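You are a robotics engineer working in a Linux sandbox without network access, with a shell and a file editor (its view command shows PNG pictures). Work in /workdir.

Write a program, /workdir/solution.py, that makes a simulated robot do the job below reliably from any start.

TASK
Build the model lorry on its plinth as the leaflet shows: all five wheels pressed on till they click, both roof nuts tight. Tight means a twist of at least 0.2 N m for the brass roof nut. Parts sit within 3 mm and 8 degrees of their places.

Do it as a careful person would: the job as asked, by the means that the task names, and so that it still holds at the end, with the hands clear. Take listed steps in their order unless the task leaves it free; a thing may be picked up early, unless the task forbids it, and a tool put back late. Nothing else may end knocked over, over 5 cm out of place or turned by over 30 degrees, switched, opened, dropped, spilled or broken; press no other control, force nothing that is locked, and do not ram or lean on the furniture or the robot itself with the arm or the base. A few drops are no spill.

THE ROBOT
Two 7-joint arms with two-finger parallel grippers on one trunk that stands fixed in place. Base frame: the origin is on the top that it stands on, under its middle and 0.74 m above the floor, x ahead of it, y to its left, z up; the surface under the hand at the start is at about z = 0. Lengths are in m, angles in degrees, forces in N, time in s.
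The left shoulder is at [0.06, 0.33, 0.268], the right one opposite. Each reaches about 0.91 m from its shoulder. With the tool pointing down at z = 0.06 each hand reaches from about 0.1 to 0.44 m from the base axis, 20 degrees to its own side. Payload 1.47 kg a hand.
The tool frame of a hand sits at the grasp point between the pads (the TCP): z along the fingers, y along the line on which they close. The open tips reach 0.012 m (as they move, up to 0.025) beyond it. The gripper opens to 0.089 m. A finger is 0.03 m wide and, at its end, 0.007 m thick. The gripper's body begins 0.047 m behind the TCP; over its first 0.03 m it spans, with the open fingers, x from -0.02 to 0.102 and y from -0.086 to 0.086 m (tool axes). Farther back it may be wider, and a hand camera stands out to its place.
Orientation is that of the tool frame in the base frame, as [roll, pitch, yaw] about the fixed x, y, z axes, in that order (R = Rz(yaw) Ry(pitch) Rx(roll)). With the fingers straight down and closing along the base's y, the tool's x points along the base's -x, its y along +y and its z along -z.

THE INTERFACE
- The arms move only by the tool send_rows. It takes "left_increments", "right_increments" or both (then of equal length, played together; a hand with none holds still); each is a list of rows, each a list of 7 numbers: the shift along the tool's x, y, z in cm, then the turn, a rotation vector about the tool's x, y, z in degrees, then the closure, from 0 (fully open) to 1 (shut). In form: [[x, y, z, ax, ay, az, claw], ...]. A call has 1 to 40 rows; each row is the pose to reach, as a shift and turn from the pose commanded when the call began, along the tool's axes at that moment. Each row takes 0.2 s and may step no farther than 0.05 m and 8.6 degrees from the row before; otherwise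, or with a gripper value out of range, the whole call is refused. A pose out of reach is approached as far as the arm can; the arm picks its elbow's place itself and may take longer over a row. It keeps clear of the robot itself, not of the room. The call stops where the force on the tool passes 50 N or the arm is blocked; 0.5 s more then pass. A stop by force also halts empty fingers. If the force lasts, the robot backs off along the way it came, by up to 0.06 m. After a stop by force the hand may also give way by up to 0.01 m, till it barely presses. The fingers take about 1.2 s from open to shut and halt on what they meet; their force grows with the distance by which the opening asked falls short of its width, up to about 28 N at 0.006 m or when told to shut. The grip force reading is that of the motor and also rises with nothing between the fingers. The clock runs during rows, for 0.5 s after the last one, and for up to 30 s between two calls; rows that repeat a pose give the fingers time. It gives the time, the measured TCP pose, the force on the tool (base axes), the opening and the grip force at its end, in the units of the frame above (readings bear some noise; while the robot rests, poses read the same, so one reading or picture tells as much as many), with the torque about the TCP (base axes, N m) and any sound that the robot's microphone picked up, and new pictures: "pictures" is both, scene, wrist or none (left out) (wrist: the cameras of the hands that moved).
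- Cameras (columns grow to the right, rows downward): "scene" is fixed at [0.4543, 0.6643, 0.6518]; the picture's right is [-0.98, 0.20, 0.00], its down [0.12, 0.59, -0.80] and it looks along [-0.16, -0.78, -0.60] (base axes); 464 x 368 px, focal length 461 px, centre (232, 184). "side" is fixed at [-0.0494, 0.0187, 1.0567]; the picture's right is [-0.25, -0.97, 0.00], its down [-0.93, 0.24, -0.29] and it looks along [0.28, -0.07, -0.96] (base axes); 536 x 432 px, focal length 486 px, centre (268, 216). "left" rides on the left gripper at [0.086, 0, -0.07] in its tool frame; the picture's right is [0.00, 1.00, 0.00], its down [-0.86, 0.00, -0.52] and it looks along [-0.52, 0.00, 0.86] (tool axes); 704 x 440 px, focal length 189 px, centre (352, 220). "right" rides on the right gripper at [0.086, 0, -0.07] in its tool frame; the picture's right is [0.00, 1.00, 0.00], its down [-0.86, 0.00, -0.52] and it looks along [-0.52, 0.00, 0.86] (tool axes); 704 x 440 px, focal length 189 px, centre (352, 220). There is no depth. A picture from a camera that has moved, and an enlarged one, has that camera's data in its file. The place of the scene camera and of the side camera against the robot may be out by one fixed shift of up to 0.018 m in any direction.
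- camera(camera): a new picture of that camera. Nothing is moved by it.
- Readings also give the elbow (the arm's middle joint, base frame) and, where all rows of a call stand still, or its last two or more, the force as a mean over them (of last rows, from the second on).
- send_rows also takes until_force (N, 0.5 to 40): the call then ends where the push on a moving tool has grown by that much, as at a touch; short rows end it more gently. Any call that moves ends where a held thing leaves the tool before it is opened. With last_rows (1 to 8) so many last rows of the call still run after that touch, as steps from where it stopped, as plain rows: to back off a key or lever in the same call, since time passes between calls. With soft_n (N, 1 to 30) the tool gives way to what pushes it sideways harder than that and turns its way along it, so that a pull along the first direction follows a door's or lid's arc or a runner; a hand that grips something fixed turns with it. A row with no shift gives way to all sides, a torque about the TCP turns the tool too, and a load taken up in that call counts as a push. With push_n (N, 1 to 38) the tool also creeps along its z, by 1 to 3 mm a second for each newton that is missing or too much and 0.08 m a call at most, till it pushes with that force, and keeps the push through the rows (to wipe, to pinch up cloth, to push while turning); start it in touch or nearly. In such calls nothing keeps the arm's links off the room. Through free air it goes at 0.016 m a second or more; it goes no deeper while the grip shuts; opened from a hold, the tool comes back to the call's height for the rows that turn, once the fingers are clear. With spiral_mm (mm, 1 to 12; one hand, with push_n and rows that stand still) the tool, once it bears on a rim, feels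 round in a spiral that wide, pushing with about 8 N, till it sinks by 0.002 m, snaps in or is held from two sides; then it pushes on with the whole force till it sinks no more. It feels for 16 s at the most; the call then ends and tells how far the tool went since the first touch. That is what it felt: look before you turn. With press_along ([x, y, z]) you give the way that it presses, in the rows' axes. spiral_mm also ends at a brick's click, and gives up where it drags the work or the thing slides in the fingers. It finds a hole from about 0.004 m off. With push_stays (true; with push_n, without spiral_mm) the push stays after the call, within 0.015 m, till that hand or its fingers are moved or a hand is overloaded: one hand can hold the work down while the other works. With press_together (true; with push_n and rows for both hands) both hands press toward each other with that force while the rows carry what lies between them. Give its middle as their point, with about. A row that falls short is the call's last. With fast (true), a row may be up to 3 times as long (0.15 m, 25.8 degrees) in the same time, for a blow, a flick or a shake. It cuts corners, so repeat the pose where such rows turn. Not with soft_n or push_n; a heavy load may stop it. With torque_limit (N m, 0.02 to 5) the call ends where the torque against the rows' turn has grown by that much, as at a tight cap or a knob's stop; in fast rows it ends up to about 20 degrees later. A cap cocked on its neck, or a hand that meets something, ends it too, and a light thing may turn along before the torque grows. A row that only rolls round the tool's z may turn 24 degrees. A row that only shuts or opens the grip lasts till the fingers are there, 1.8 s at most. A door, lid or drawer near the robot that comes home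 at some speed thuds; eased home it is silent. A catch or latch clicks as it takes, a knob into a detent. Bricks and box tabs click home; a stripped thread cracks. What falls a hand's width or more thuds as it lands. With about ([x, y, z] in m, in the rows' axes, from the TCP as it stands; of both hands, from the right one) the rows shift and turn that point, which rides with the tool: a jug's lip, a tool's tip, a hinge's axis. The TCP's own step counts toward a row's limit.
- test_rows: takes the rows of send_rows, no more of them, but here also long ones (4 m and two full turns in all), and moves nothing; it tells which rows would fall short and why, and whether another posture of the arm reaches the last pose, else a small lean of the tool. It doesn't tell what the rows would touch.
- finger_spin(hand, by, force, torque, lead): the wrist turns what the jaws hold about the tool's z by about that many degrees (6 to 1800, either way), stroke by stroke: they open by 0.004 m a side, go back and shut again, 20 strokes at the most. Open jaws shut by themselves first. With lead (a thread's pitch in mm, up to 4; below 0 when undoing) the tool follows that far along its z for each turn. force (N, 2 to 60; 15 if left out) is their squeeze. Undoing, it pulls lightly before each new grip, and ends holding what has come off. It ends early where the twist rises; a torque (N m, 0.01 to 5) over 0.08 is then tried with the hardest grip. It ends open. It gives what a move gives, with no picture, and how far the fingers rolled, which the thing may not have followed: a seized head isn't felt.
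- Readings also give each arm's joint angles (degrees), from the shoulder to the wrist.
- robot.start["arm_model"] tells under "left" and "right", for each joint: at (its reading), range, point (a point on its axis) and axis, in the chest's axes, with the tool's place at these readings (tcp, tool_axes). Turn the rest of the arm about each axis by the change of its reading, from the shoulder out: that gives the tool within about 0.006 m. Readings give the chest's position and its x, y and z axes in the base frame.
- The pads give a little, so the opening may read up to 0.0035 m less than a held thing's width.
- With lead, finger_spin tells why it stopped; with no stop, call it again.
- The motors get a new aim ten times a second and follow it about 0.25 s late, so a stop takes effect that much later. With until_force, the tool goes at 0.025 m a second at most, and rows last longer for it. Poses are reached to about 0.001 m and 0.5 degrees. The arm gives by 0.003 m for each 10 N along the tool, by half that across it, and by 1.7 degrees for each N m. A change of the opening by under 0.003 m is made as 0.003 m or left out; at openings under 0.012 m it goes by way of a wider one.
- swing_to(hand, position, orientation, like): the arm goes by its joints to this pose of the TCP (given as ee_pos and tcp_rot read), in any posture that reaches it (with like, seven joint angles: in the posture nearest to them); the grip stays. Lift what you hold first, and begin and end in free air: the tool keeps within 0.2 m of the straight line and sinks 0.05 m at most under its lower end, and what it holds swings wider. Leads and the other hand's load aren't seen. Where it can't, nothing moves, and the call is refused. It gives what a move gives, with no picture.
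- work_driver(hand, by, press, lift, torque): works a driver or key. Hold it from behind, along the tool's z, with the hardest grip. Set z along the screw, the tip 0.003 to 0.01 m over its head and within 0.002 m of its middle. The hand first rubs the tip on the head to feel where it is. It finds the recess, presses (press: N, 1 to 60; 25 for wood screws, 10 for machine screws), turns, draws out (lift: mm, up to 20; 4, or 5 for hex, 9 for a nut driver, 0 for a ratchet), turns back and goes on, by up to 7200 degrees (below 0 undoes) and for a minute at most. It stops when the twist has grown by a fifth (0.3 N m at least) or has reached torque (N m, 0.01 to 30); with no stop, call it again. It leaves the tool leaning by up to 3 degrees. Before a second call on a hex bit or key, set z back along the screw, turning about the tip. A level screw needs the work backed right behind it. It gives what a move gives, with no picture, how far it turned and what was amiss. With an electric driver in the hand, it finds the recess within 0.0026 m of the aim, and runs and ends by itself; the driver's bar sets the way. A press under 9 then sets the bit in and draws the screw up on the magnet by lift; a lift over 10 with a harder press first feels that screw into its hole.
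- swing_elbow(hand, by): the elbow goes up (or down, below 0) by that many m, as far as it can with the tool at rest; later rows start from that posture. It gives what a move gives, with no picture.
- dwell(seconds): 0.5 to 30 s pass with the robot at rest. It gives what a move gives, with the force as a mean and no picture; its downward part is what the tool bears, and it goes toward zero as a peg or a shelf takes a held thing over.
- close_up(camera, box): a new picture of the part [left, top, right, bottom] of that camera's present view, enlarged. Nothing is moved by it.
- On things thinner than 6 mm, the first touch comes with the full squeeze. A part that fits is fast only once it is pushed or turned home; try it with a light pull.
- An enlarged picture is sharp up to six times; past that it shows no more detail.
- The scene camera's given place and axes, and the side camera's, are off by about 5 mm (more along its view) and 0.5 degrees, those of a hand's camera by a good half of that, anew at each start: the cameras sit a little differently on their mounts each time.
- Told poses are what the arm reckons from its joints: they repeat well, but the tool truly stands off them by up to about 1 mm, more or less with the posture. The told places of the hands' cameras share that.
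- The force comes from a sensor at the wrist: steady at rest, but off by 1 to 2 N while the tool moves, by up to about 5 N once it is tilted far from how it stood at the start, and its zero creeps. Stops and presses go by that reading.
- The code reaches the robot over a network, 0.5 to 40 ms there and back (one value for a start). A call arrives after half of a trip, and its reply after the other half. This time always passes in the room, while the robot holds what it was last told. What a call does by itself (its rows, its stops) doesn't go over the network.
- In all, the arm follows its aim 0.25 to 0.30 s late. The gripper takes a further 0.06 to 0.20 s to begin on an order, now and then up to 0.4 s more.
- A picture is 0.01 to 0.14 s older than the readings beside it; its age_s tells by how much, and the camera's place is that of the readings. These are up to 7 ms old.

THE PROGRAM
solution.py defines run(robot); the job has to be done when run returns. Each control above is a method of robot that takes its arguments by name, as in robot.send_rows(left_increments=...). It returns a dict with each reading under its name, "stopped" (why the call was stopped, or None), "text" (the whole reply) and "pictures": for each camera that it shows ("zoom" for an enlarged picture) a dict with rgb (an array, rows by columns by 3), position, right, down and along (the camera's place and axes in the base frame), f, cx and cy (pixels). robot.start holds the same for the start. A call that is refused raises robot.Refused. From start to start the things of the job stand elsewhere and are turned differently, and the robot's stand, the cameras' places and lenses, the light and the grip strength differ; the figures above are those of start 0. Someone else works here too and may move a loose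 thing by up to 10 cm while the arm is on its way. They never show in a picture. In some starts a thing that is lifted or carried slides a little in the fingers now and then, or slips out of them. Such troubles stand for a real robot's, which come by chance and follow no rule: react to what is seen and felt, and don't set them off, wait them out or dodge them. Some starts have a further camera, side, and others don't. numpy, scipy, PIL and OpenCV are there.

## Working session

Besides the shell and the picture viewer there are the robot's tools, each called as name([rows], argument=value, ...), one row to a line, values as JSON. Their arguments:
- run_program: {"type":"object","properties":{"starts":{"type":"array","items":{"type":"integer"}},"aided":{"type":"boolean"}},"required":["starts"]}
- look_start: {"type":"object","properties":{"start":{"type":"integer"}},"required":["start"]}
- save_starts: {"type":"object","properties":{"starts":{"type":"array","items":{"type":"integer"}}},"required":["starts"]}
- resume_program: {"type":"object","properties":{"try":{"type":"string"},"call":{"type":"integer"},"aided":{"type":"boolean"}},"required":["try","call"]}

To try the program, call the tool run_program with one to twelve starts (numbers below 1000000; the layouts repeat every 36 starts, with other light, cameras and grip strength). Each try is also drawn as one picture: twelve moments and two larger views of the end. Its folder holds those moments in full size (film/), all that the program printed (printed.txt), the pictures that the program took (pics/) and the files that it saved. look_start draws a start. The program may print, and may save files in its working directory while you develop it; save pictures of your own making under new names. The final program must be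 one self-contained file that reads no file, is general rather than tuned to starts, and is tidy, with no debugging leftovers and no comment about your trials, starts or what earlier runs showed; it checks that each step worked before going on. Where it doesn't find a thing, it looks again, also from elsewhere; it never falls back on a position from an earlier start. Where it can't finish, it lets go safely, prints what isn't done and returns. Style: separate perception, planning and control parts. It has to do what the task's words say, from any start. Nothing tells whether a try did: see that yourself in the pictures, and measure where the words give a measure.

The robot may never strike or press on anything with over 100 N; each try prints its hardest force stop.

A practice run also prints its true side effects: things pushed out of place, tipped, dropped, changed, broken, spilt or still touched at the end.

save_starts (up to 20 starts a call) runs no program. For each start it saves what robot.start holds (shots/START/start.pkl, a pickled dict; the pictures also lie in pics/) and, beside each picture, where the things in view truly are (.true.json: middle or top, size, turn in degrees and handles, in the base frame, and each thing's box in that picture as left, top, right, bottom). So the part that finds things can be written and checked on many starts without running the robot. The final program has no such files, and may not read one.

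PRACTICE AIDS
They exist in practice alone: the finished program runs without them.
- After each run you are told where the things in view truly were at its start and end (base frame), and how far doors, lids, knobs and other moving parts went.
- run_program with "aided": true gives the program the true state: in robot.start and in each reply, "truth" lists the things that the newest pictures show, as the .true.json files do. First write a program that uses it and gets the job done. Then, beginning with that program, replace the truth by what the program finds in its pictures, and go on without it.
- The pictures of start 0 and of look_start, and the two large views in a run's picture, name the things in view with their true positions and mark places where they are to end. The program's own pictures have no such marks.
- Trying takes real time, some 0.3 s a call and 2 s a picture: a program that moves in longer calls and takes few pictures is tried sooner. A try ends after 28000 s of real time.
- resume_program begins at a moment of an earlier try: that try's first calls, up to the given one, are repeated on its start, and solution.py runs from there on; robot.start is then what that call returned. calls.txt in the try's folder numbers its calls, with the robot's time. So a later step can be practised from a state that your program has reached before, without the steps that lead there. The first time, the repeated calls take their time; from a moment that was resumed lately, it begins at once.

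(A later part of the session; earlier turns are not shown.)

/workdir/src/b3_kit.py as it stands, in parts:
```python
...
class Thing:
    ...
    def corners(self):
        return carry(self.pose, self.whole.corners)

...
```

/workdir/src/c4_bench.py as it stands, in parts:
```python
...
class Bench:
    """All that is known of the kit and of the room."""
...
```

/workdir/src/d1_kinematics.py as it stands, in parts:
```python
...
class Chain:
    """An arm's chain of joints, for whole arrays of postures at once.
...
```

```bash
cd /workdir && cat exp/feas.py && cat exp/dev.py && cat dev_tools.py
```

```text
from lab import *
import dev_tools as D
def short(s): return s.arm.side[0]+('%.0f'%(np.arccos(min(1,-s.tool[2,2]))/DEG) if s.tool[2,2]>-.999 else '')+('f' if abs(s.above[4])>2 else '')+('^' if np.hypot(*(s.gate-s.tool)[:2,3])>.01 else '')
def check(b,tag,verbose=False):
    out=[]; t0=time.time(); B=b.bench; B.level()
    for step in b.remaining:
        b.reach.slack=0
        for k in range(9):
            t1=time.time()
            try: m=b.mend_site() or b.fetching(step)
            except DeadEnd:
                b.reach.slack+=5*MM; out.append('[bolder]')
                if b.reach.slack<.016: continue
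                out.append('[NO %s]'%step.kind.name); p=[t for t in B.all(step.kind) if t not in b.fitted.values()][0]; p.put(step.pose(),B.bearer(step)); b.fitted[step]=p; break
            if verbose: print('  ',m.part.kind.name,short(m.stand),'w %.1f'%(m.grasp.width/MM),'tip',(carry(m.grasp.tool,tip_reach(m.grasp.width)*Z)/MM).round(),'flaw %.2f cost %.2f'%(m.grasp.flaw,m.cost),'%.1fs'%(time.time()-t1))
            if m.part.kind in BASES:
                d=m.place.pose()[:3,3]-m.part.pose[:3,3]; out.append('SHIFT-%s(%.0f,%.0f,%.0f %s)'%(m.part.kind.name[:4],d[0]/MM,d[1]/MM,heading(m.place.pose()@inverse(m.part.pose))/DEG,short(m.stand)))
            else: out.append(('' if m.part.kind is step.kind else m.part.kind.name[:4].upper()+':')+short(m.stand)+('' if m.place is step else '>slot' if m.place.bearer else '>table')+('(%.1f)'%m.cost if m.cost>2 else ''))
            if time.time()-t1>25: out.append('<%.0fs>'%(time.time()-t1))
            b.arms.sort(key=lambda a:a is not m.stand.arm); m.part.put(m.place.pose(),B.bearer(m.place))
            if m.place.rough:
                out[-1]+='~%d'%m.place.short; kd=m.part.kind; w=m.part.pose
                r=kd.rests[0] if kd.levelled(w) is w else kd.levelled(w); m.part.put(slid(r,w))
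            if m.place is step: b.fitted[step]=m.part; break
        f={WHEEL:b.planner.squeezing,STEERING_WHEEL:b.planner.pressing,NUT:b.planner.screwing}.get(step.kind)
        if f:
            s=f(step)
            if not s: out.append('[FAST]')
            elif s.cost>1.5 or 0<s.sweep<4: out.append('{%s %.1f %.0f}'%(short(s),s.cost,s.sweep/DEG))
    print(tag,' '.join(out),'%.0fs'%(time.time()-t0),flush=True)
if __name__=='__main__':
  for a in sys.argv[1:]:
    if a!='-v': check(D.from_truth(int(a)) if a.isdigit() else D.builder(a,34 if a=='018_start0' else 'end'),a,'-v' in sys.argv)


import pickle, time, os, glob
np.set_printoptions(precision=2, suppress=True, linewidth=170)
VIEWS, STATES, LOG, CALLS = [], {}, open('log.txt', 'w'), [0]
RESUME = None
def say(*a):
    print(CALLS[0], *a, file=LOG, flush=True)
_view0 = Arm._view
def _logged(self, picture):
    v = _view0(self, picture)
    with open('views.pkl', 'ab') as f:
        pickle.dump(dict(clock=self.reading['clock'], side=self.side, tool=self.tool, opening=self.opening, mount=self.mount, call=CALLS[0],
                      f=v.focal, centre=v.centre, sum=int(picture['rgb'][::7, ::7].sum()), posture=self.posture, state=snapshot(B[0], False) if B else None), f)
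    return v
Arm._view = _logged
B = []
def snapshot(b, full=True):
    T = b.bench.things + [a.palm for a in sorted(b.arms, key=lambda a: a.side)]
    ix = lambda t: T.index(t) if t else None
    d = dict(things=[(t.mounting, ix(t.bearer)) for t in T], fitted={LEAFLET.index(s): T.index(t) for s, t in b.fitted.items()})
    if full:
        d.update(heights=b.bench.room.heights.astype(np.float16), first=b.arms[0].side, site=b.site, lore=[(t.last_seen, [(m, ix(x)) for m, x in t.haunts]) for t in T],
                 arms={a.side: dict(reading={k: v for k, v in a.reading.items() if k not in ('pictures', 'truth')}, aim=a.aim, claw=a.claw, mount=a.mount, calibrated=a.calibrated) for a in b.arms},
                 more={a.side: (a.stand and (a.stand.tool, a.stand.hover, a.stand.gate, a.stand.above, a.stand.cost, a.stand.sweep), a.grasp and (a.grasp.tool, a.grasp.width, a.grasp.flaw)) for a in b.arms})
    return d
def restore(b, d):
    T = b.bench.things + [a.palm for a in sorted(b.arms, key=lambda a: a.side)]
    for t, (m, i) in zip(T, d['things']): t.put(m, None if i is None else T[i])
    b.fitted.update({LEAFLET[s]: T[t] for s, t in d['fitted'].items()})
    if 'heights' in d:
        b.bench.room.heights = d['heights'].astype(float); b.bench.room.settle(); b.site = d.get('site')
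        for a in b.arms: a.__dict__.update(d['arms'][a.side])
        for t, (seen, haunts) in zip(T, d.get('lore', [])): t.last_seen, t.haunts = seen, [(m, None if i is None else T[i]) for m, i in haunts]
        for a in b.arms if 'more' in d else []:
            s, g = d['more'][a.side]; a.stand, a.grasp = s and Stand(a, *s), g and Grasp(*g)
        b.arms.sort(key=lambda a: a.side != d['first'])
def keep(b, key=None):
    STATES[key or CALLS[0]] = snapshot(b); pickle.dump(STATES, open('states.pkl', 'wb'))
def tw(t): return np.r_[t[:3] / MM, t[3:] / DEG].round(1)
TRUTH = [None]
def versus(kind, where):
    m = carry(where, kind.shape.middle); T = TRUTH[0] or []
    T = T['things'] if isinstance(T, dict) else T
    t = min(T, key=lambda t: np.linalg.norm(t['centre'] - m), default=None)
    return 'err %s' % ((m - t['centre']) / MM).round(1) if t and np.linalg.norm(t['centre'] - m) < .012 else ''
def told(s): return '%s lean %.0f %s cost %.2f ret %.2f sweep %.0f' % (s.arm.side, np.arccos(min(1, -s.tool[2, 2])) / DEG, (s.above / DEG).round().astype(int), s.cost, np.hypot(*(s.gate - s.tool)[:2, 3]), s.sweep / DEG)
def mis(bench, place, part): return 'out %.1f aside %.1f turn %.1f' % tuple(np.array(bench.misfit(place, part)) / [MM, MM, DEG])
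def trace(tag, *a):
    if tag == 'measure': say('    measure', a[0].kind.name, 's %.2f m %.3f c %.2f' % (a[1].support, a[2], a[3]), tw(np.r_[a[1].pose[:3, 3] - a[0].pose[:3, 3], to_twist(a[1].pose @ inverse(a[0].pose))[3:]]), versus(a[0].kind, a[1].pose))
    elif tag == 'identify':
        r = sorted(((round(float(f.support), 2), t.kind.name, (f.pose[:3, 3] / MM).round(), f.pose[2, :3].round(1)) for t, f in a[0].items()), key=lambda x: -x[0])[:2]
        if r and r[0][0] > .2: say('  identify', *r[0], '|', *r[1][:2] if len(r) > 1 else '')
    elif tag == 'mount': say('mount', tw(to_twist(inverse(CAMERA) @ a[0].pose)), round(a[0].support, 2))
    elif tag == 'plan':
        m = a[0]; say('  plan', m.part.kind.name, (m.part.middle / MM).round(), 'to', m.place.bearer.name if m.place.bearer else 'TABLE %s' % np.round(m.place.spot), 'w %.1f' % (m.grasp.width / MM), 'tip', (carry(m.grasp.tool, tip_reach(m.grasp.width) * Z) / MM).round(), 'total %.2f' % m.cost, told(m.stand))
    elif tag == 'put': say('  put', told(a[0]))
    elif tag == 'grip': say('    grip %.1f (%.1f)' % (a[0].opening / MM, a[1] / MM), a[0].reading[a[0].side + '_gripper_force'])
    elif tag == 'out': say('   ', mis(B[0].bench, a[1], a[0].held), 'F', a[0].force, 'touch' if a[0].reading['stopped'] else '')
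    elif tag == 'released': say('  released', mis(*a))
    elif tag == 'squeezed': say('  squeezed %.1f' % (a[0].opening / MM), a[1], a[0].force)
    elif tag == 'pressed': say('  pressed', a[1], '%.1f' % a[2])
    elif tag == 'stroke': say('  stroke %.0f z %.1f w %.1f' % (a[1], a[0].tool[2, 3] / MM, a[0].opening / MM), a[0].force, a[0].reading[a[0].side + '_ft_torque'], (a[0].posture / DEG).round())
    elif tag == 'step':
        say('STEP', LEAFLET.index(a[1]), a[1].kind.name, 'clock', a[0].arms[0].reading['clock'], 'real %.0f' % (time.time() - T0)); keep(a[0])
    elif tag == 'setback': say('SETBACK', a[1]); keep(a[0])
    else: say(' ', tag, *a)
T0 = time.time()
class Counted:
    def __init__(self, robot, start): self._r = robot; self.start = start; self.Refused = robot.Refused
    def __getattr__(self, name):
        def call(**k):
            try: r = getattr(self._r, name)(**k)
            except self.Refused as e:
                say('   REFUSED', name, np.round(k.get('like', 0)), str(e)[:300]); raise
            CALLS[0] += 1
            if r.get('truth'): TRUTH[0] = r['truth']
            if name == 'test_rows' and 'short by' in r['text']: say('   ?', r['text'][:260])
            if r.get('heard') or (r.get('stopped') and ('until_force' not in k or 'asked' not in r['stopped'])): say('   !', name, str(r.get('stopped'))[:110], r.get('heard'))
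            return r
        return call
def run(robot):
    import traceback
    start = robot.start
    if RESUME:
        folder, call = RESUME; CALLS[0] = call
        start = pickle.load(open(glob.glob(f'/workdir/runs/{folder}/**/first.pkl', recursive=True)[0], 'rb'))
    pickle.dump(start, open('first.pkl', 'wb'))
    b = Builder(Counted(robot, start)); B.append(b)
    if RESUME: restore(b, pickle.load(open(glob.glob(f'/workdir/runs/{folder}/**/states.pkl', recursive=True)[0], 'rb'))[call])
    try: (main if 'main' in globals() else Builder.build)(b)
    except Exception:
        say(traceback.format_exc()); print(traceback.format_exc()[-300:])
    keep(b, 'end')
    say('END real %.0f cpu %.0f' % (time.time() - T0, time.process_time()), 'fitted', len(b.fitted))
from lab import *
OLD=[0,1,6,10,11,12,13,14,15,16,17,18,2,3,4,5,7,8,9,19,20]   # new index -> index in states of runs <= 027
def states(run):
    S=pickle.load(open(glob.glob(f'/workdir/runs/{run}/**/states.pkl',recursive=True)[0],'rb'))
    if int(run[:3])<=27:
        for d in S.values(): convert(d)
    return S
def convert(d):
    T=[d['things'][i] for i in OLD]
    d['things']=[(m@pose(rotation=ON_EDGE) if 12<=k<16 else m,None if i is None else OLD.index(i)) for k,(m,i) in enumerate(T)]
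    d['fitted']={s:OLD.index(t) for s,t in d['fitted'].items()}
    return d
def bench(d,palms=None):
    b=Bench(); T=b.things+(palms or [Thing(Kind('hand',Shape(),'dark')) for _ in range(2)])
    for t,(place,i) in zip(T,d['things']): t.put(place,None if i is None else T[i])
    if 'heights' in d: b.room.heights=d['heights'].astype(float)
    return b
def builder(run,key='end'):
    class R:
        start=pickle.load(open(glob.glob(f'/workdir/runs/{run}/**/first.pkl',recursive=True)[0],'rb'))
    b=Builder(R); d=states(run)[key]
    T=b.bench.things+[a.palm for a in b.arms]
    for t,(place,i) in zip(T,d['things']): t.put(place,None if i is None else T[i])
    b.fitted.update({LEAFLET[s]:T[t] for s,t in d['fitted'].items()})
    b.bench.room.heights=d['heights'].astype(float); b.bench.room.settle()
    for a in b.arms: a.__dict__.update(d['arms'][a.side])
    for t,(seen,haunts) in zip(T,d.get('lore',[])): t.last_seen,t.haunts=seen,[(m,None if i is None else T[i]) for m,i in haunts]
    for a in b.arms if 'more' in d else []:
        s,g=d['more'][a.side]; a.stand,a.grasp=s and Stand(a,*s),g and Grasp(*g)
    b.arms.sort(key=lambda a:a.side!=d['first'])
    return b
def from_truth(i):
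    class R: start=start(i)
    b=Builder(R); t=truth(i); B=b.bench
    def get(n): return [x for x in t if n in x['name']]
    def put(kind,c,yaw,k=0):
        th=B.all(kind)[k]; Rm=turn(Z,yaw*DEG); m=Rm@kind.shape.middle; th.put(pose([c[0]-m[0],c[1]-m[1],0],Rm)@kind.rests[0])
    for n,kind in (('chassis',CHASSIS),('clockwork',CLOCKWORK),('bonnet',BONNET),('radiator',RADIATOR),('seat',SEAT),('cab roof',ROOF),('bed',BED),('steering',STEERING_WHEEL),('nut',NUT)):
        x=get(n)[0]; put(kind,x['centre'],x['yaw'])
    w=get('lorry wheel'); put(WHEEL_RACK,np.mean([x['centre'] for x in w],0),w[0]['yaw'])
    s=get('board'); c=np.mean([x['centre'] for x in s],0); d=np.subtract(get('tailboard')[0]['centre'],c); put(BOARD_RACK,c,np.arctan2(d[1],d[0])/DEG-90)
    P=np.vstack([carry(x.pose,x.kind.shape.corners) for x in B.placed]); lo,hi=P.min(0)-.12,P.max(0)+.12; S=B.room.spots
    B.room.heights[(S[...,0]<hi[0])&(S[...,1]>min(lo[1],-.5))&(S[...,1]<max(hi[1],.5))]=0; B.room.heights[S[...,0]<.9]*=(np.abs(S[...,1])>1.1)[S[...,0]<.9]; B.room.settle()
    return b
```

```bash
cd /workdir && export OMP_NUM_THREADS=1
(timeout 5000 python -m exp.feas 026_start{1,2,3,4,6,9,10,14,15,16,24,27} 033_start{2,9,12,15,23,24} > /tmp/feasA.txt 2>&1 &) ; (timeout 5000 python -m exp.feas $(seq 0 35) > /tmp/feasB.txt 2>&1 &) ; cat src/e1_arm.py src/f1_scout.py
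```

```text
# ======================================================================================
# Control
# ======================================================================================

TOUCH = 4.0


class Setback(Exception):
    """Something went wrong that another approach may mend."""


class Upset(Setback):
    """A thing is not where it was, through no fault of the approach."""


class DeadEnd(Setback):
    """No plan is to be found as things stand."""


class Arm:
    """One arm with its gripper and its camera."""

    def __init__(self, robot, side):
        self.robot = robot
        self.side = side
        self.chain = Chain(robot.start, side)
        self.whole_picture = robot.start["pictures"][side]
        self.reading = robot.start
        self.aim = self.tool
        self.claw = 0.0
        self.mount = CAMERA
        self.calibrated = False
        self.clicks = 0
        self.stand = None
        self.grasp = None
        self.palm = Thing(Kind("hand", Shape(), "dark"))
        self.palm.put(self.tool)

    @property
    def tool(self):
        axes = Rotation.from_euler("xyz", self.reading[self.side + "_tcp_rot"], degrees=True).as_matrix()
        return pose(self.reading[self.side + "_ee_pos"], axes)

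    @property
    def posture(self):
        return np.array(self.reading[self.side + "_joint angles"]) * DEG * self.chain.senses

    @property
    def opening(self):
        return self.reading[self.side + "_grip_width"]

    @property
    def force(self):
        return np.array(self.reading[self.side + "_wrist_force"])

    @property
    def held(self):
        return self.palm.load[0] if self.palm.load else None

    @property
    def wrist(self):
        """The way that the wrist has to stay turned: with a load, as it was when that was taken up."""
        return Chain.wrist(self.stand.above) if self.held else 0

    def _note(self, reply, aim):
        """Keep a reply, and the pose from which the robot will count the next rows. Tells why it stopped, if it did."""
        self.reading = reply
        self.palm.put(self.tool)
        self.clicks += "snap" in str(reply.get("heard"))
        self.aim = self.tool if reply["stopped"] or gap(aim, self.tool)[0] > 12 * MM else aim
        part = self.held
        if part and ("left the tool" in str(reply["stopped"]) or self.opening < self.grasp.width - 6 * MM):
            part.lose()
            raise Upset(f"the {part.kind.name} slipped from the {self.side} hand")
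        return reply["stopped"]

    def _rows(self, twists):
        rows = [[*map(float, twist[:3] * 100), *map(float, twist[3:] / DEG), self.claw] for twist in twists]
        return {self.side + "_increments": rows}

    def _send(self, twists, aim, **options):
        return self._note(self.robot.send_rows(**self._rows(twists), **options), aim)

    def _twists(self, targets, stride):
        twists = [np.zeros(6)]
        for target in targets:
            leg = to_twist(inverse(self.aim) @ target) - twists[-1]
            count = np.ceil(max(np.linalg.norm(leg[:3]) / stride, np.linalg.norm(leg[3:]) / (8 * DEG), 1))
            twists += list(twists[-1] + np.linspace(0, 1, min(int(count), 40 // len(targets)) + 1)[1:, None] * leg)
        return twists[1:]

    def reaches(self, *targets):
        return "short by" not in self.robot.test_rows(**self._rows(self._twists(targets, 30 * MM)))["text"]

    def move(self, *targets, stride=30 * MM, **options):
        """Go in straight lines through some poses."""
        return self._send(self._twists(targets, stride), targets[-1], **options)

    def roll(self, angle, stride=23 * DEG, **options):
        """Turn about the fingers' axis."""
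        twists = np.linspace(0, angle, int(abs(angle) / stride) + 2)[1:, None] * np.eye(6)[5]
        return self._send(twists, self.aim @ from_twist(twists[-1]), **options)

    def stay(self, rows):
        return self._send(np.zeros((rows, 6)), self.aim)

    def swing(self, posture):
        target = self.chain.forward(posture[None])[0][0]
        angles = Rotation.from_matrix(target[:3, :3]).as_euler("xyz", degrees=True)
        reply = self.robot.swing_to(hand=self.side, position=target[:3, 3].tolist(), orientation=angles.tolist(),
                                    like=(posture * self.chain.senses / DEG).tolist())
        return self._note(reply, target)

    def grip(self, opening):
        self.claw = float(np.clip(1 - opening / FULL_OPENING, 0, 1))
        self.stay(2)

    def closes_on(self, width):
        """Shut the fingers. Tells whether they met something that wide."""
        self.grip(0)
        trace("grip", self, width)
        return max(width - 4 * MM, 0.2 * MM) < self.opening < width + 2 * MM

    def _view(self, picture):
        return View(picture["rgb"], self.tool @ self.mount, picture["f"], (picture["cx"] - 0.5, picture["cy"] - 0.5),
                    (draw_hand(round(self.opening, 4)), self.tool))

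    def look(self):
        return self._view(self.robot.camera(camera=self.side)["pictures"][self.side])

    def look_at(self, points):
        """An enlarged picture that takes in the points."""
        whole = self.whole_picture
        size = np.array(whole["rgb"].shape[1::-1])
        local = carry(inverse(self.tool @ self.mount), points)
        pixels = (whole["cx"], whole["cy"]) + whole["f"] * local[:, :2] / np.maximum(local[:, 2:], 0.01)
        low, high = np.clip([pixels.min(0), pixels.max(0)], 0, size)
        half = size / 2 * np.clip(((high - low) / size).max(), 1 / 6, 1)
        middle = np.clip((low + high) / 2, half, size - half)
        box = np.rint(np.r_[middle - half, middle + half]).astype(int).tolist()
        return self._view(self.robot.close_up(camera=self.side, box=box)["pictures"]["zoom"])

    def calibrate(self):
        """Learn how the camera sits, from a close look at the empty fingers."""
        self.grip(50 * MM)
        tip = tip_reach(self.opening)
        view = self.look_at(carry(self.tool, cuboid((0, 0, tip - 0.018), (0.02, 0.039, 0.022))))
        fit = find_mount(view, self.tool, self.opening)
        trace("mount", fit)
        if fit.support > 0.7:
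            self.mount, self.calibrated = fit.pose, True


class Pilot:
    """Gets the arms about, one at a time; the one at work is first in the list."""

    def __init__(self, arms, reach):
        self.arms = arms
        self.reach = reach

    @staticmethod
    def go(arm, *targets, **options):
        """A move in straight lines that has to arrive."""
        stopped = arm.move(*targets, **options)
        if gap(arm.tool, targets[-1])[0] > 3 * MM:
            raise Setback(f"the {arm.side} hand did not arrive: {stopped}")

    @staticmethod
    def rise(arm):
        """Leave the work straight upward, then by the way that the hand came."""
        if arm.tool[2, 3] < TRAVEL_LEVEL - 0.01:
            level, retreat = TRAVEL_LEVEL, np.zeros(3)
            if arm.stand:
                level, retreat = arm.stand.hover[2, 3], (arm.stand.gate - arm.stand.tool)[:3, 3] * [1, 1, 0]
            arm.move(raised(arm.aim, level), raised(shifted(arm.aim, retreat), TRAVEL_LEVEL))

    def fly(self, arm, goal):
        """Swing an arm to a posture. Where the robot refuses a leg, a route that begins otherwise is sought."""
        refused = []
        for _ in range(6):
            routes = (route for route in self.reach.routes(arm, goal)
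                      if not any(np.allclose(leg, route[0], atol=2 * DEG) for leg in refused))
            try:
                for leg in next(routes):
                    self._swing(arm, leg)
                return
            except arm.robot.Refused:
                refused.append(leg)
            except StopIteration:
                break
        raise Setback(f"no way for the {arm.side} arm")

    def _swing(self, arm, posture):
        """One leg of a route. A load that has to tilt on the way is carried in shorter ones."""
        try:
            stopped = arm.swing(posture)
        except arm.robot.Refused:
            if not arm.held or np.abs(posture - arm.posture).max() < 20 * DEG:
                raise
            self._swing(arm, (arm.posture + posture) / 2)
            return self._swing(arm, posture)
        if stopped:
            raise Setback(f"the {arm.side} arm was stopped: {stopped}")

    def park(self, arm):
        self.rise(arm)
        parked = arm.chain.parked(arm.posture, bool(arm.held))
        if np.abs(arm.posture - parked)[:6].max() > 15 * DEG:
            self.fly(arm, parked)

    def travel(self, stand):
        """Bring an arm to the gate of a stand, with the other one out of the way."""
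        arm = stand.arm
        self.arms.sort(key=lambda each: each is not arm)
        self.park(self.arms[1])
        self.rise(arm)
        arm.stand = stand
        if np.abs(arm.posture - stand.above).max() > 2 * DEG:
            self.fly(arm, stand.above)
        if stand.tool[2, 3] < TRAVEL_LEVEL and not arm.reaches(stand.hover, stand.tool):
            raise Setback(f"the {arm.side} hand cannot get down there")


# ======================================================================================
# The job
# ======================================================================================

def frame(thing, margin=8 * MM):
    """Points that a picture has to take in to show a thing."""
    corners = carry(thing.pose, thing.kind.shape.corners)
    return np.vstack([corners + offset for offset in cuboid((0, 0, 0), margin)])


class Scout:
    """Finds the things, at the start and whenever one is not where it was."""

    FIRST_LOOKS = ((0.3, 0.08), (0.3, -0.33))
    MORE_LOOKS = ((0.5, -0.15), (0.25, -0.55), (0.5, -0.5), (0.16, -0.05), (0.5, 0.2), *FIRST_LOOKS)

    def __init__(self, bench, reach, pilot):
        self.bench = bench
        self.reach = reach
        self.pilot = pilot
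        self.vantages = []

    def survey(self):
        """Map the room from above, and go on looking until the whole kit is found."""
        for spot in self.FIRST_LOOKS:
            for stand in list(itertools.islice(self.reach.lookouts(np.r_[spot, 0]), 3)):
                self.look_from(stand)
        self.bench.room.settle()
        self.search()
        self.look_behind(self.bench.standing)

    def search(self, needed=()):
        """Look for what is newly lost, and anew for kinds that are needed: where it was last seen, then all over."""
        sought = [thing for thing in self.bench.lost if not thing.searches or thing.kind in needed]
        last_seen = [thing.last_seen[:2, 3] for thing in sought if thing.last_seen is not None]
        earlier = max((thing.searches for thing in sought), default=0)
        aside = turn(Z, 2.4 * earlier) @ X * (0.07 if earlier else 0)
        for spot in (*last_seen, *self.MORE_LOOKS) if sought else ():
            for stand in list(itertools.islice(self.reach.lookouts(np.r_[spot, 0] + aside), 3)):
                if any(thing.mounting is None for thing in sought):
                    self.look_from(stand)
                    self.bench.room.settle()
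        for thing in sought:
            thing.searches += 1
        self.look_behind([thing for thing in sought if thing in self.bench.standing])

    def look_behind(self, things):
        """Look from above things that stand near something tall, then from beyond that: it may leave the hand room."""
        for thing, distances in itertools.product(things, ([0], [0.26, 0.2, 0.14])):
            crest = self.bench.room.crest(thing.middle, thing.kind.shape.radius + 0.075)
            if crest is not None:
                outward = unit((crest - thing.middle) * [1, 1, 0])
                spots = [thing.middle * [1, 1, 0] + distance * outward for distance in distances]
                if all(np.linalg.norm(spots[0] - other) > 0.08 for other in self.vantages):
                    self.vantages.append(spots[0])
                    any(map(self.look_from, itertools.islice(self.reach.vantages(spots, outward), 3)))
                    self.bench.room.settle()

    def look_from(self, stand):
        """Scan the table from a stand. Tells whether the hand got there."""
        try:
            self.pilot.travel(stand)
        except Setback:
            return False
        self.scan(stand.arm)
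        return True

    def scan(self, arm):
        if not arm.calibrated and not arm.held:
            arm.calibrate()
        view = arm.look()
        self.bench.forget_moved(view)
        closer = []
        for points in self.bench.strangers(view):
            done = any(each.focal > 3 * view.focal and each.inside(each.project(points)).all() for each in closer)
            if self.bench.lost and not done and not self.bench.explains(view, points.mean(0)):
                closer.append(arm.look_at(points))
                self.bench.identify(closer[-1])
        for thing in self.bench.lost:
            self.try_haunts(arm, view, thing)
        for part in self.bench.fallen:
            for points in self.bench.signs(view, part.kind):
                if part.mounting is None:
                    self.bench.rummage(arm.look_at(np.vstack([points, points.mean(0) + 2 * (points - points.mean(0))])), part)
        self.bench.map_room(view)

    def try_haunts(self, arm, view, thing):
        """See whether a lost thing is in or on another one after all, where it makes no patch of its own."""
        for mounting, bearer in thing.haunts:
            if bearer is None or bearer in self.bench.placed:
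                thing.put(mounting, bearer)
                vacant = all(np.linalg.norm(other.middle - thing.middle) > 5 * MM for other in self.bench.all(thing.kind)
                             if other in self.bench.placed and other is not thing)
                if vacant and view.inside(view.project(thing.middle), 60):
                    if self.bench.measure(arm.look_at(frame(thing)), thing, ASKEW if bearer else LOOSE, needed=0.48):
                        return
                thing.put(None)

    def glance(self, arm):
        """Make sure, before the hand goes down, that nothing round it has been moved."""
        if moved := self.bench.forget_moved(arm.look()):
            raise Upset(f"the {moved[0].kind.name} has been moved")

    def inspect(self, arm, part, spread):
        """Take a close look at a part that has to be there, and at what it rests on."""
        view = arm.look_at(frame(part, (25 if part.bearer else 8) * MM))
        if part.bearer:
            self.bench.measure(view, part.root, LOOSE)
        flat = not part.bearer and part.kind.levelled(part.pose) is not part.pose
        self.check(view, part, LOOSE if flat else spread)

    def check(self, view, thing, spread):
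        """Measure a thing that has to be there."""
        if not self.bench.measure(view, thing, spread):
            thing.mark()
            thing.lose()
            raise Setback(f"the {thing.kind.name} is not where it was")
```

```bash
cd /workdir && cat src/f2_fitter.py src/f3_builder.py
```

```text
class Fitter:
    """Takes parts up and sets them down."""

    # Where a part that sticks is tried next, across its way in (mm).
    PECKS = ((0, 0), (0, 0), (1.1, 0), (-1.1, 0), (0, 1.1), (0, -1.1), (1.5, 1.5), (-1.5, -1.5), (-1.5, 1.5), (1.5, -1.5))

    def __init__(self, bench, planner, pilot, scout):
        self.bench = bench
        self.planner = planner
        self.pilot = pilot
        self.scout = scout

    def bring(self, move):
        if move.part.kind in BASES:
            return self.shift(move)
        self.take(move)
        move.part.haunts.append((move.place.pose(move.place.short * MM), self.bench.bearer(move.place)))
        self.set_down(move.stand.arm, move.place)

    def take(self, move, lift=20 * MM):
        part, grasp, stand, arm = move.part, move.grasp, move.stand, move.stand.arm
        trace("plan", move)
        planned = part.pose
        self.pilot.travel(stand)
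        self.scout.glance(arm)
        arm.grip(opened(grasp.width, TAKING_PLAY))
        self.pilot.go(arm, stand.hover)
        self.scout.inspect(arm, part, SEATED if any(self.bench.occupant(slot) is part for slot in SLOTS) else ASKEW)
        tilted = np.linalg.norm(planned[2, :3] - part.pose[2, :3]) > 3 * DEG
        tool = (part.pose if tilted else slid(planned, part.pose)) @ inverse(planned) @ stand.tool
        part.mark()
        self.pilot.go(arm, raised(tool, arm.aim[2, 3]))
        self.pilot.go(arm, tool, until_force=TOUCH)
        if not arm.closes_on(grasp.width):
            arm.grip(opened(grasp.width, TAKING_PLAY))
            part.lose()
            raise Setback(f"the fingers missed the {part.kind.name}")
        arm.grasp = grasp
        part.put(part.kind.nearest(inverse(grasp.tool), inverse(arm.tool) @ part.pose), arm.palm)
        arm.move(shifted(arm.aim, lift * Z), stride=7 * MM)

    def carrying(self, arm, place, out, aside=(0, 0)):
        """The tool pose that holds the part so far out of a place, and a little aside (mm)."""
        offset = np.dot(aside, [X, np.cross(place.way, X)]) * MM
        if place.bearer:
            offset = self.bench.bearer(place).pose[:3, :3] @ offset
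        return shifted(self.bench.goal(place, arm.held, out * MM), offset) @ inverse(arm.held.mounting)

    def sight(self, arm, place):
        """See the held part and what is to bear it in one picture."""
        part, bearer = arm.held, self.bench.bearer(place)
        spot = self.bench.where(place)[:3, 3]
        around = frame(bearer) if place in SLOTS else cuboid(spot, (0.07, 0.07, 0.005))
        view = arm.look_at(np.vstack([frame(part, 4 * MM), around]))
        seen = self.bench.measure_held(view, part)
        if bearer and self.bench.shows(view, bearer.root):
            self.scout.check(view, bearer.root, LOOSE)
            if bearer.bearer:
                self.bench.measure_fitted(view, bearer)
        if place.bearer and not seen:
            raise Setback(f"the {part.kind.name} is not as it was in the hand")

    def set_down(self, arm, place):
        stand = self.planner.putting(arm, place)
        if stand is None:
            raise Setback(f"no way to set the {arm.held.kind.name} down")
        trace("put", stand)
        self.pilot.travel(stand)
        self.scout.glance(arm)
        self.sight(arm, place)
        outside = self.carrying(arm, place, place.entry + 7)
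        self.pilot.go(arm, raised(outside, stand.hover[2, 3]), stride=20 * MM)
        if not place.bearer:
            arm.move(self.carrying(arm, place, place.short or -6), until_force=TOUCH)
            return self.release(arm, place)
        self.pilot.go(arm, outside, until_force=TOUCH)
        attempt = self.thread if place.threaded else self.lower if place.way[2] else self.slide_on
        for aside in self.PECKS:
            self.sight(arm, place)
            if attempt(arm, place, aside):
                return self.release(arm, place)
        self.pilot.go(arm, self.carrying(arm, place, place.entry + 7))
        raise Setback(f"the {arm.held.kind.name} does not go in")

    def _out(self, arm, place):
        out = self.bench.misfit(place, arm.held)[0] / MM
        trace("out", arm, place)
        return out

    def lower(self, arm, place, aside):
        """Let a part down till it touches. Unless it is home then, lift it off again."""
        self.pilot.go(arm, self.carrying(arm, place, min(self._out(arm, place), place.entry + 3), aside))
        arm.move(self.carrying(arm, place, -2.5, aside), stride=2 * MM, until_force=TOUCH)
        if self._out(arm, place) < place.short + 4.5:
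            return True
        arm.move(shifted(arm.aim, 3.5 * MM * Z))
        return False

    def slide_on(self, arm, place, aside):
        """Slide a wheel onto its axle. The plinth gives way too easily to be felt, so the first bit is seen."""
        self.pilot.go(arm, self.carrying(arm, place, place.entry + 3, aside))
        arm.move(self.carrying(arm, place, place.entry - 4.5, aside), stride=2.5 * MM, until_force=TOUCH)
        self.sight(arm, place)
        if self._out(arm, place) > place.entry - 2.8:
            arm.move(self.carrying(arm, place, place.entry + 4, aside))
            return False
        arm.move(self.carrying(arm, place, place.short), stride=2.5 * MM, until_force=TOUCH)
        return True

    def thread(self, arm, place, aside):
        """Start a nut on its stud with a light push, and try it with a light pull."""
        self.pilot.go(arm, self.carrying(arm, place, place.entry + 3, aside))
        unloaded = arm.force[2]
        arm.move(self.carrying(arm, place, 3, aside), stride=1.5 * MM, until_force=TOUCH)
        self._out(arm, place)
        arm.move(shifted(arm.aim, -1.8 * MM * Z))
        trace("pull", arm.force[2] - unloaded, arm.tool[2, 3] / MM)
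        arm.roll(arm.stand.sweep, 15 * DEG)
        self._out(arm, place)
        for _ in range(5):
            arm.move(shifted(arm.aim, 0.9 * MM * Z))
            trace("pull", arm.force[2] - unloaded, arm.tool[2, 3] / MM)
            if arm.force[2] - unloaded < -2:
                return True
        arm.move(shifted(arm.aim, 3 * MM * Z))
        arm.roll(-arm.stand.sweep)
        return False

    def release(self, arm, place):
        """Let go, lift the hand away and see how the part has come to rest."""
        part, bearer = arm.held, self.bench.bearer(place)
        if place.way[2] and not place.threaded:
            home = self.bench.goal(place, part, place.short * MM)
            part.pose = shifted(part.pose, (home[2, 3] - part.pose[2, 3]) * Z)
        part.hand_to(bearer)
        arm.grip(opened(arm.grasp.width, LEAVING_PLAY))
        if place.rough:
            part.lose()
            back = arm.aim @ pose(-0.06 * Z)
            return arm.reaches(back) and self.pilot.go(arm, back, stride=8 * MM)
        self.pilot.go(arm, shifted(arm.aim, 0.045 * Z), stride=12 * MM)
        self.scout.inspect(arm, part, ASKEW if place.short else SEATED)
        trace("released", self.bench, place, part)

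    def let_go(self, arm):
        """Lower what a hand holds onto whatever is under it, and leave it there."""
        arm.move(pose(arm.aim[:3, 3] * [1, 1, 0], arm.aim[:3, :3]), until_force=TOUCH)
        arm.held.lose()
        arm.grip(opened(arm.grasp.width, TAKING_PLAY))

    def shift(self, move):
        """Carry the chassis or a rack to another site, barely off the table."""
        arm, lift = move.stand.arm, 7 * MM
        self.take(move, lift)
        there = self.carrying(arm, move.place, lift / MM)
        if arm.reaches(there):
            arm.move(there, stride=8 * MM, until_force=8)
        arm.move(shifted(arm.aim, -(lift + MM) * Z), stride=2 * MM, until_force=TOUCH)
        self.release(arm, move.place)


def rolled(first, second):
    """How far a hand that points down has been rolled on from one pose to another, up to nearly a turn."""
    return (heading(inverse(first) @ second) + 10 * DEG) % (2 * np.pi) - 10 * DEG


class Fastener:
    """Presses the wheels home and tightens the nuts."""

    # Twists (N m): the one at which a nut is taken to bear on the roof, and those asked of it in turn to call it tight.
    SNUG = 0.12
    TIGHT = (0.28, 0.25, 0.22)

    def __init__(self, bench, planner, pilot, scout):
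        self.bench = bench
        self.planner = planner
        self.pilot = pilot
        self.scout = scout

    def _come_down(self, stand, part, opening):
        """Bring a hand to its stand at the lorry, steered by a look from the hover."""
        if stand is None:
            raise DeadEnd(f"no way to get at the {part.kind.name}")
        trace("put", stand)
        arm, chassis, planned = stand.arm, self.bench.chassis, self.bench.chassis.pose
        self.pilot.travel(stand)
        self.scout.glance(arm)
        arm.grip(opening)
        self.pilot.go(arm, stand.hover)
        self.scout.check(arm.look_at(frame(part, 30 * MM)), chassis, LOOSE)
        tool = slid(stand.tool, chassis.pose @ inverse(planned) @ stand.tool)
        self.pilot.go(arm, raised(tool, arm.aim[2, 3]))
        self.pilot.go(arm, tool, until_force=TOUCH)
        return arm

    def squeeze(self, step, wheel):
        """Click a wheel home between the fingers, one on its hub and one behind the deck's pins."""
        arm = self._come_down(self.planner.squeezing(step), wheel, SQUEEZE_OPENING)
        clicks = arm.clicks
        for _ in range(3):
            if arm.clicks == clicks:
                arm.grip(0)
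                arm.stay(3)
                trace("squeezed", arm, arm.clicks - clicks)
                arm.grip(0.07)
        if arm.clicks > clicks:
            wheel.put(step.pose(), self.bench.chassis)
        self.pilot.go(arm, shifted(arm.aim, 0.05 * Z), stride=12 * MM)
        self.scout.inspect(arm, wheel, SEATED if arm.clicks > clicks else ASKEW)
        trace("released", self.bench, step, wheel)

    def press(self, step, wheel):
        """Click the steering wheel home with the shut fingertips."""
        arm = self._come_down(self.planner.pressing(step), wheel, 0)
        clicks, above = arm.clicks, arm.aim
        for force in (15, 22, 30):
            if arm.clicks == clicks:
                arm.move(shifted(above, -24 * MM * Z), stride=MM, until_force=force)
                trace("pressed", arm, arm.clicks - clicks, (above[2, 3] - arm.tool[2, 3]) / MM)
        self.pilot.go(arm, shifted(above, 0.03 * Z))

    def screw(self, step, nut):
        """Run a nut down stroke by stroke. The last ones are slow, or the whole lorry would turn."""
        stand = self.planner.screwing(step)
        arm = self._come_down(stand, nut, NUT_OPENING)
        strokes = range(int(9 * 2 * np.pi / stand.sweep))
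        if not (any(self._stroke(arm, nut, stand.sweep, 23 * DEG, self.SNUG) for _ in strokes)
                and any(self._stroke(arm, nut, 90 * DEG, 3 * DEG, twist) for twist in self.TIGHT)):
            raise Setback("the nut does not come tight")
        nut.put(step.pose(), self.bench.chassis)
        self.pilot.go(arm, shifted(arm.aim, 0.04 * Z), stride=12 * MM)
        self.scout.inspect(arm, nut, SEATED)
        trace("released", self.bench, step, nut)
        if self.bench.misfit(step, nut)[0] > 2.5 * MM:
            raise Setback("the nut is not down")

    def _stroke(self, arm, nut, angle, stride, twist):
        """Grip the nut, turn it, let go and turn back. Tells whether the twist rose so high."""
        start = arm.aim
        if not arm.closes_on(NUT_WIDTH):
            arm.grip(NUT_OPENING)
            nut.mark()
            nut.lose()
            raise Setback("the fingers missed the nut")
        stopped = arm.roll(angle, stride, torque_limit=twist)
        trace("stroke", arm, rolled(start, arm.tool) / DEG)
        arm.grip(NUT_OPENING)
        arm.roll(-rolled(start, arm.aim))
        if stopped:
            self.pilot.go(arm, start)
        return "torque" in str(stopped)


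class Builder:
    """Works through the leaflet, and mends what goes wrong on the way."""

    ACTIONS = 24

    def __init__(self, robot):
        self.arms = [Arm(robot, side) for side in ("left", "right")]
        self.bench = Bench()
        self.reach = Reach(self.bench, self.arms)
        self.planner = Planner(self.bench, self.reach)
        self.arranger = Arranger(self.bench, self.reach, self.planner)
        self.pilot = Pilot(self.arms, self.reach)
        self.scout = Scout(self.bench, self.reach, self.pilot)
        self.fitter = Fitter(self.bench, self.planner, self.pilot, self.scout)
        self.fastener = Fastener(self.bench, self.planner, self.pilot, self.scout)
        self.fitted = {}
        self.site = None
        self.towed = False
        self.tries_in_hand = 0

    @property
    def remaining(self):
        return [step for step in LEAFLET if step not in self.fitted]

    @property
    def clicks(self):
        return sum(arm.clicks for arm in self.arms)

    def build(self):
        if self.bench.room.field is None:
            self.scout.survey()
        for step in self.remaining:
            trace("step", self, step)
            if not self.carry_out(step):
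                break
        self.finish()

    def carry_out(self, step):
        """Keep at a step till it is done, each time another way; at a dead end, with less room asked for the arms."""
        self.reach.shunned, self.reach.slack = [], 0.0
        clicks = self.clicks
        for _ in range(self.ACTIONS):
            try:
                if self.advance(step, clicks):
                    return True
            except Setback as setback:
                print(f"At the {step.kind.name}: {setback}.")
                trace("setback", self, setback)
                if isinstance(setback, DeadEnd):
                    self.site = None
                    self.reach.slack += 5 * MM
                elif not isinstance(setback, Upset) and self.arms[0].stand:
                    self.reach.shunned.append(self.arms[0].stand)
                if self.reach.slack > 16 * MM:
                    break
        return False

    def advance(self, step, clicks):
        """Do the next thing that a step needs, from whatever state. Tells whether the step is done."""
        self.scout.search({step.kind, step.bearer, *BASES} if self.reach.slack else ())
        self.bench.level()
        if self.bench.bearer(step) not in self.bench.placed:
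            raise DeadEnd(f"the {step.bearer.name} is not to be found")
        if arm := next((arm for arm in self.arms if arm.held), None):
            self.get_rid(arm, step)
        elif move := self.mend_site():
            self.perform(move)
        elif part := self.bench.occupant(step):
            return self.make_fast(step, part, clicks)
        else:
            self.perform(self.fetching(step))
        return False

    def perform(self, move):
        self.tries_in_hand = 0
        self.fitter.bring(move)

    def mend_site(self):
        """A move toward a better site for the chassis, if it has come to stand where the arms cannot work on it."""
        if self.site is not None and np.less(gap(self.site, self.bench.chassis.pose), (0.02, 10 * DEG)).all():
            return None
        move = self.arranger.better_site(self.remaining)
        self.site = None if move else self.bench.chassis.pose
        return move

    def fetching(self, step):
        """The next move toward having a part in a step's place. A rack is drawn aside once at most."""
        parts = [part for part in self.bench.all(step.kind)
                 if part in self.bench.placed and part not in self.fitted.values()]
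        move = self.planner.next_move(parts, step)
        rack = self.bench.all(WHEEL_RACK)[0]
        if (not move or move.cost > 2.2) and not self.towed and any(part.bearer is rack for part in parts):
            tow = self.arranger.towing(rack)
            move, self.towed = tow or move, bool(tow)
        move = move or next(filter(None, map(self.arranger.clearing, parts)), None)
        if move is None:
            raise DeadEnd(f"no {step.kind.name} can be brought to its place")
        return move

    def get_rid(self, arm, step=None):
        """Go on with a part that a setback has left in the hand: two more tries at its place, then a stop for it."""
        again = step and arm.held.kind is step.kind and self.planner.putting(arm, step)
        places = [step] * 2 * bool(again) + list(self.planner.stowing(arm))
        if not places:
            raise DeadEnd(f"nowhere to put the {arm.held.kind.name}")
        self.tries_in_hand += 1
        self.fitter.set_down(arm, places[min(self.tries_in_hand, len(places)) - 1])

    def make_fast(self, step, part, clicks):
        if step.kind is NUT:
            self.fastener.screw(step, part)
        elif step.kind in (WHEEL, STEERING_WHEEL):
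            if self.clicks == clicks:
                (self.fastener.squeeze if step.kind is WHEEL else self.fastener.press)(step, part)
            if self.clicks == clicks:
                raise Setback(f"the {step.kind.name} has not clicked")
        part.put(part.kind.nearest(step.pose(), part.mounting), part.bearer)
        self.fitted[step] = part
        return True

    def finish(self):
        """Put down what is still held, take the hands away and tell what is not done."""
        for arm in list(self.arms):
            for action in (self.get_rid, self.fitter.let_go, self.pilot.park):
                try:
                    if arm.held or action == self.pilot.park:
                        action(arm)
                except Setback as setback:
                    print(f"At the end: {setback}.")
        names = [step.kind.name for step in self.remaining]
        print("Not done: " + ", ".join(names) + "." if names else "The lorry is built.")


def run(robot):
    Builder(robot).build()
```

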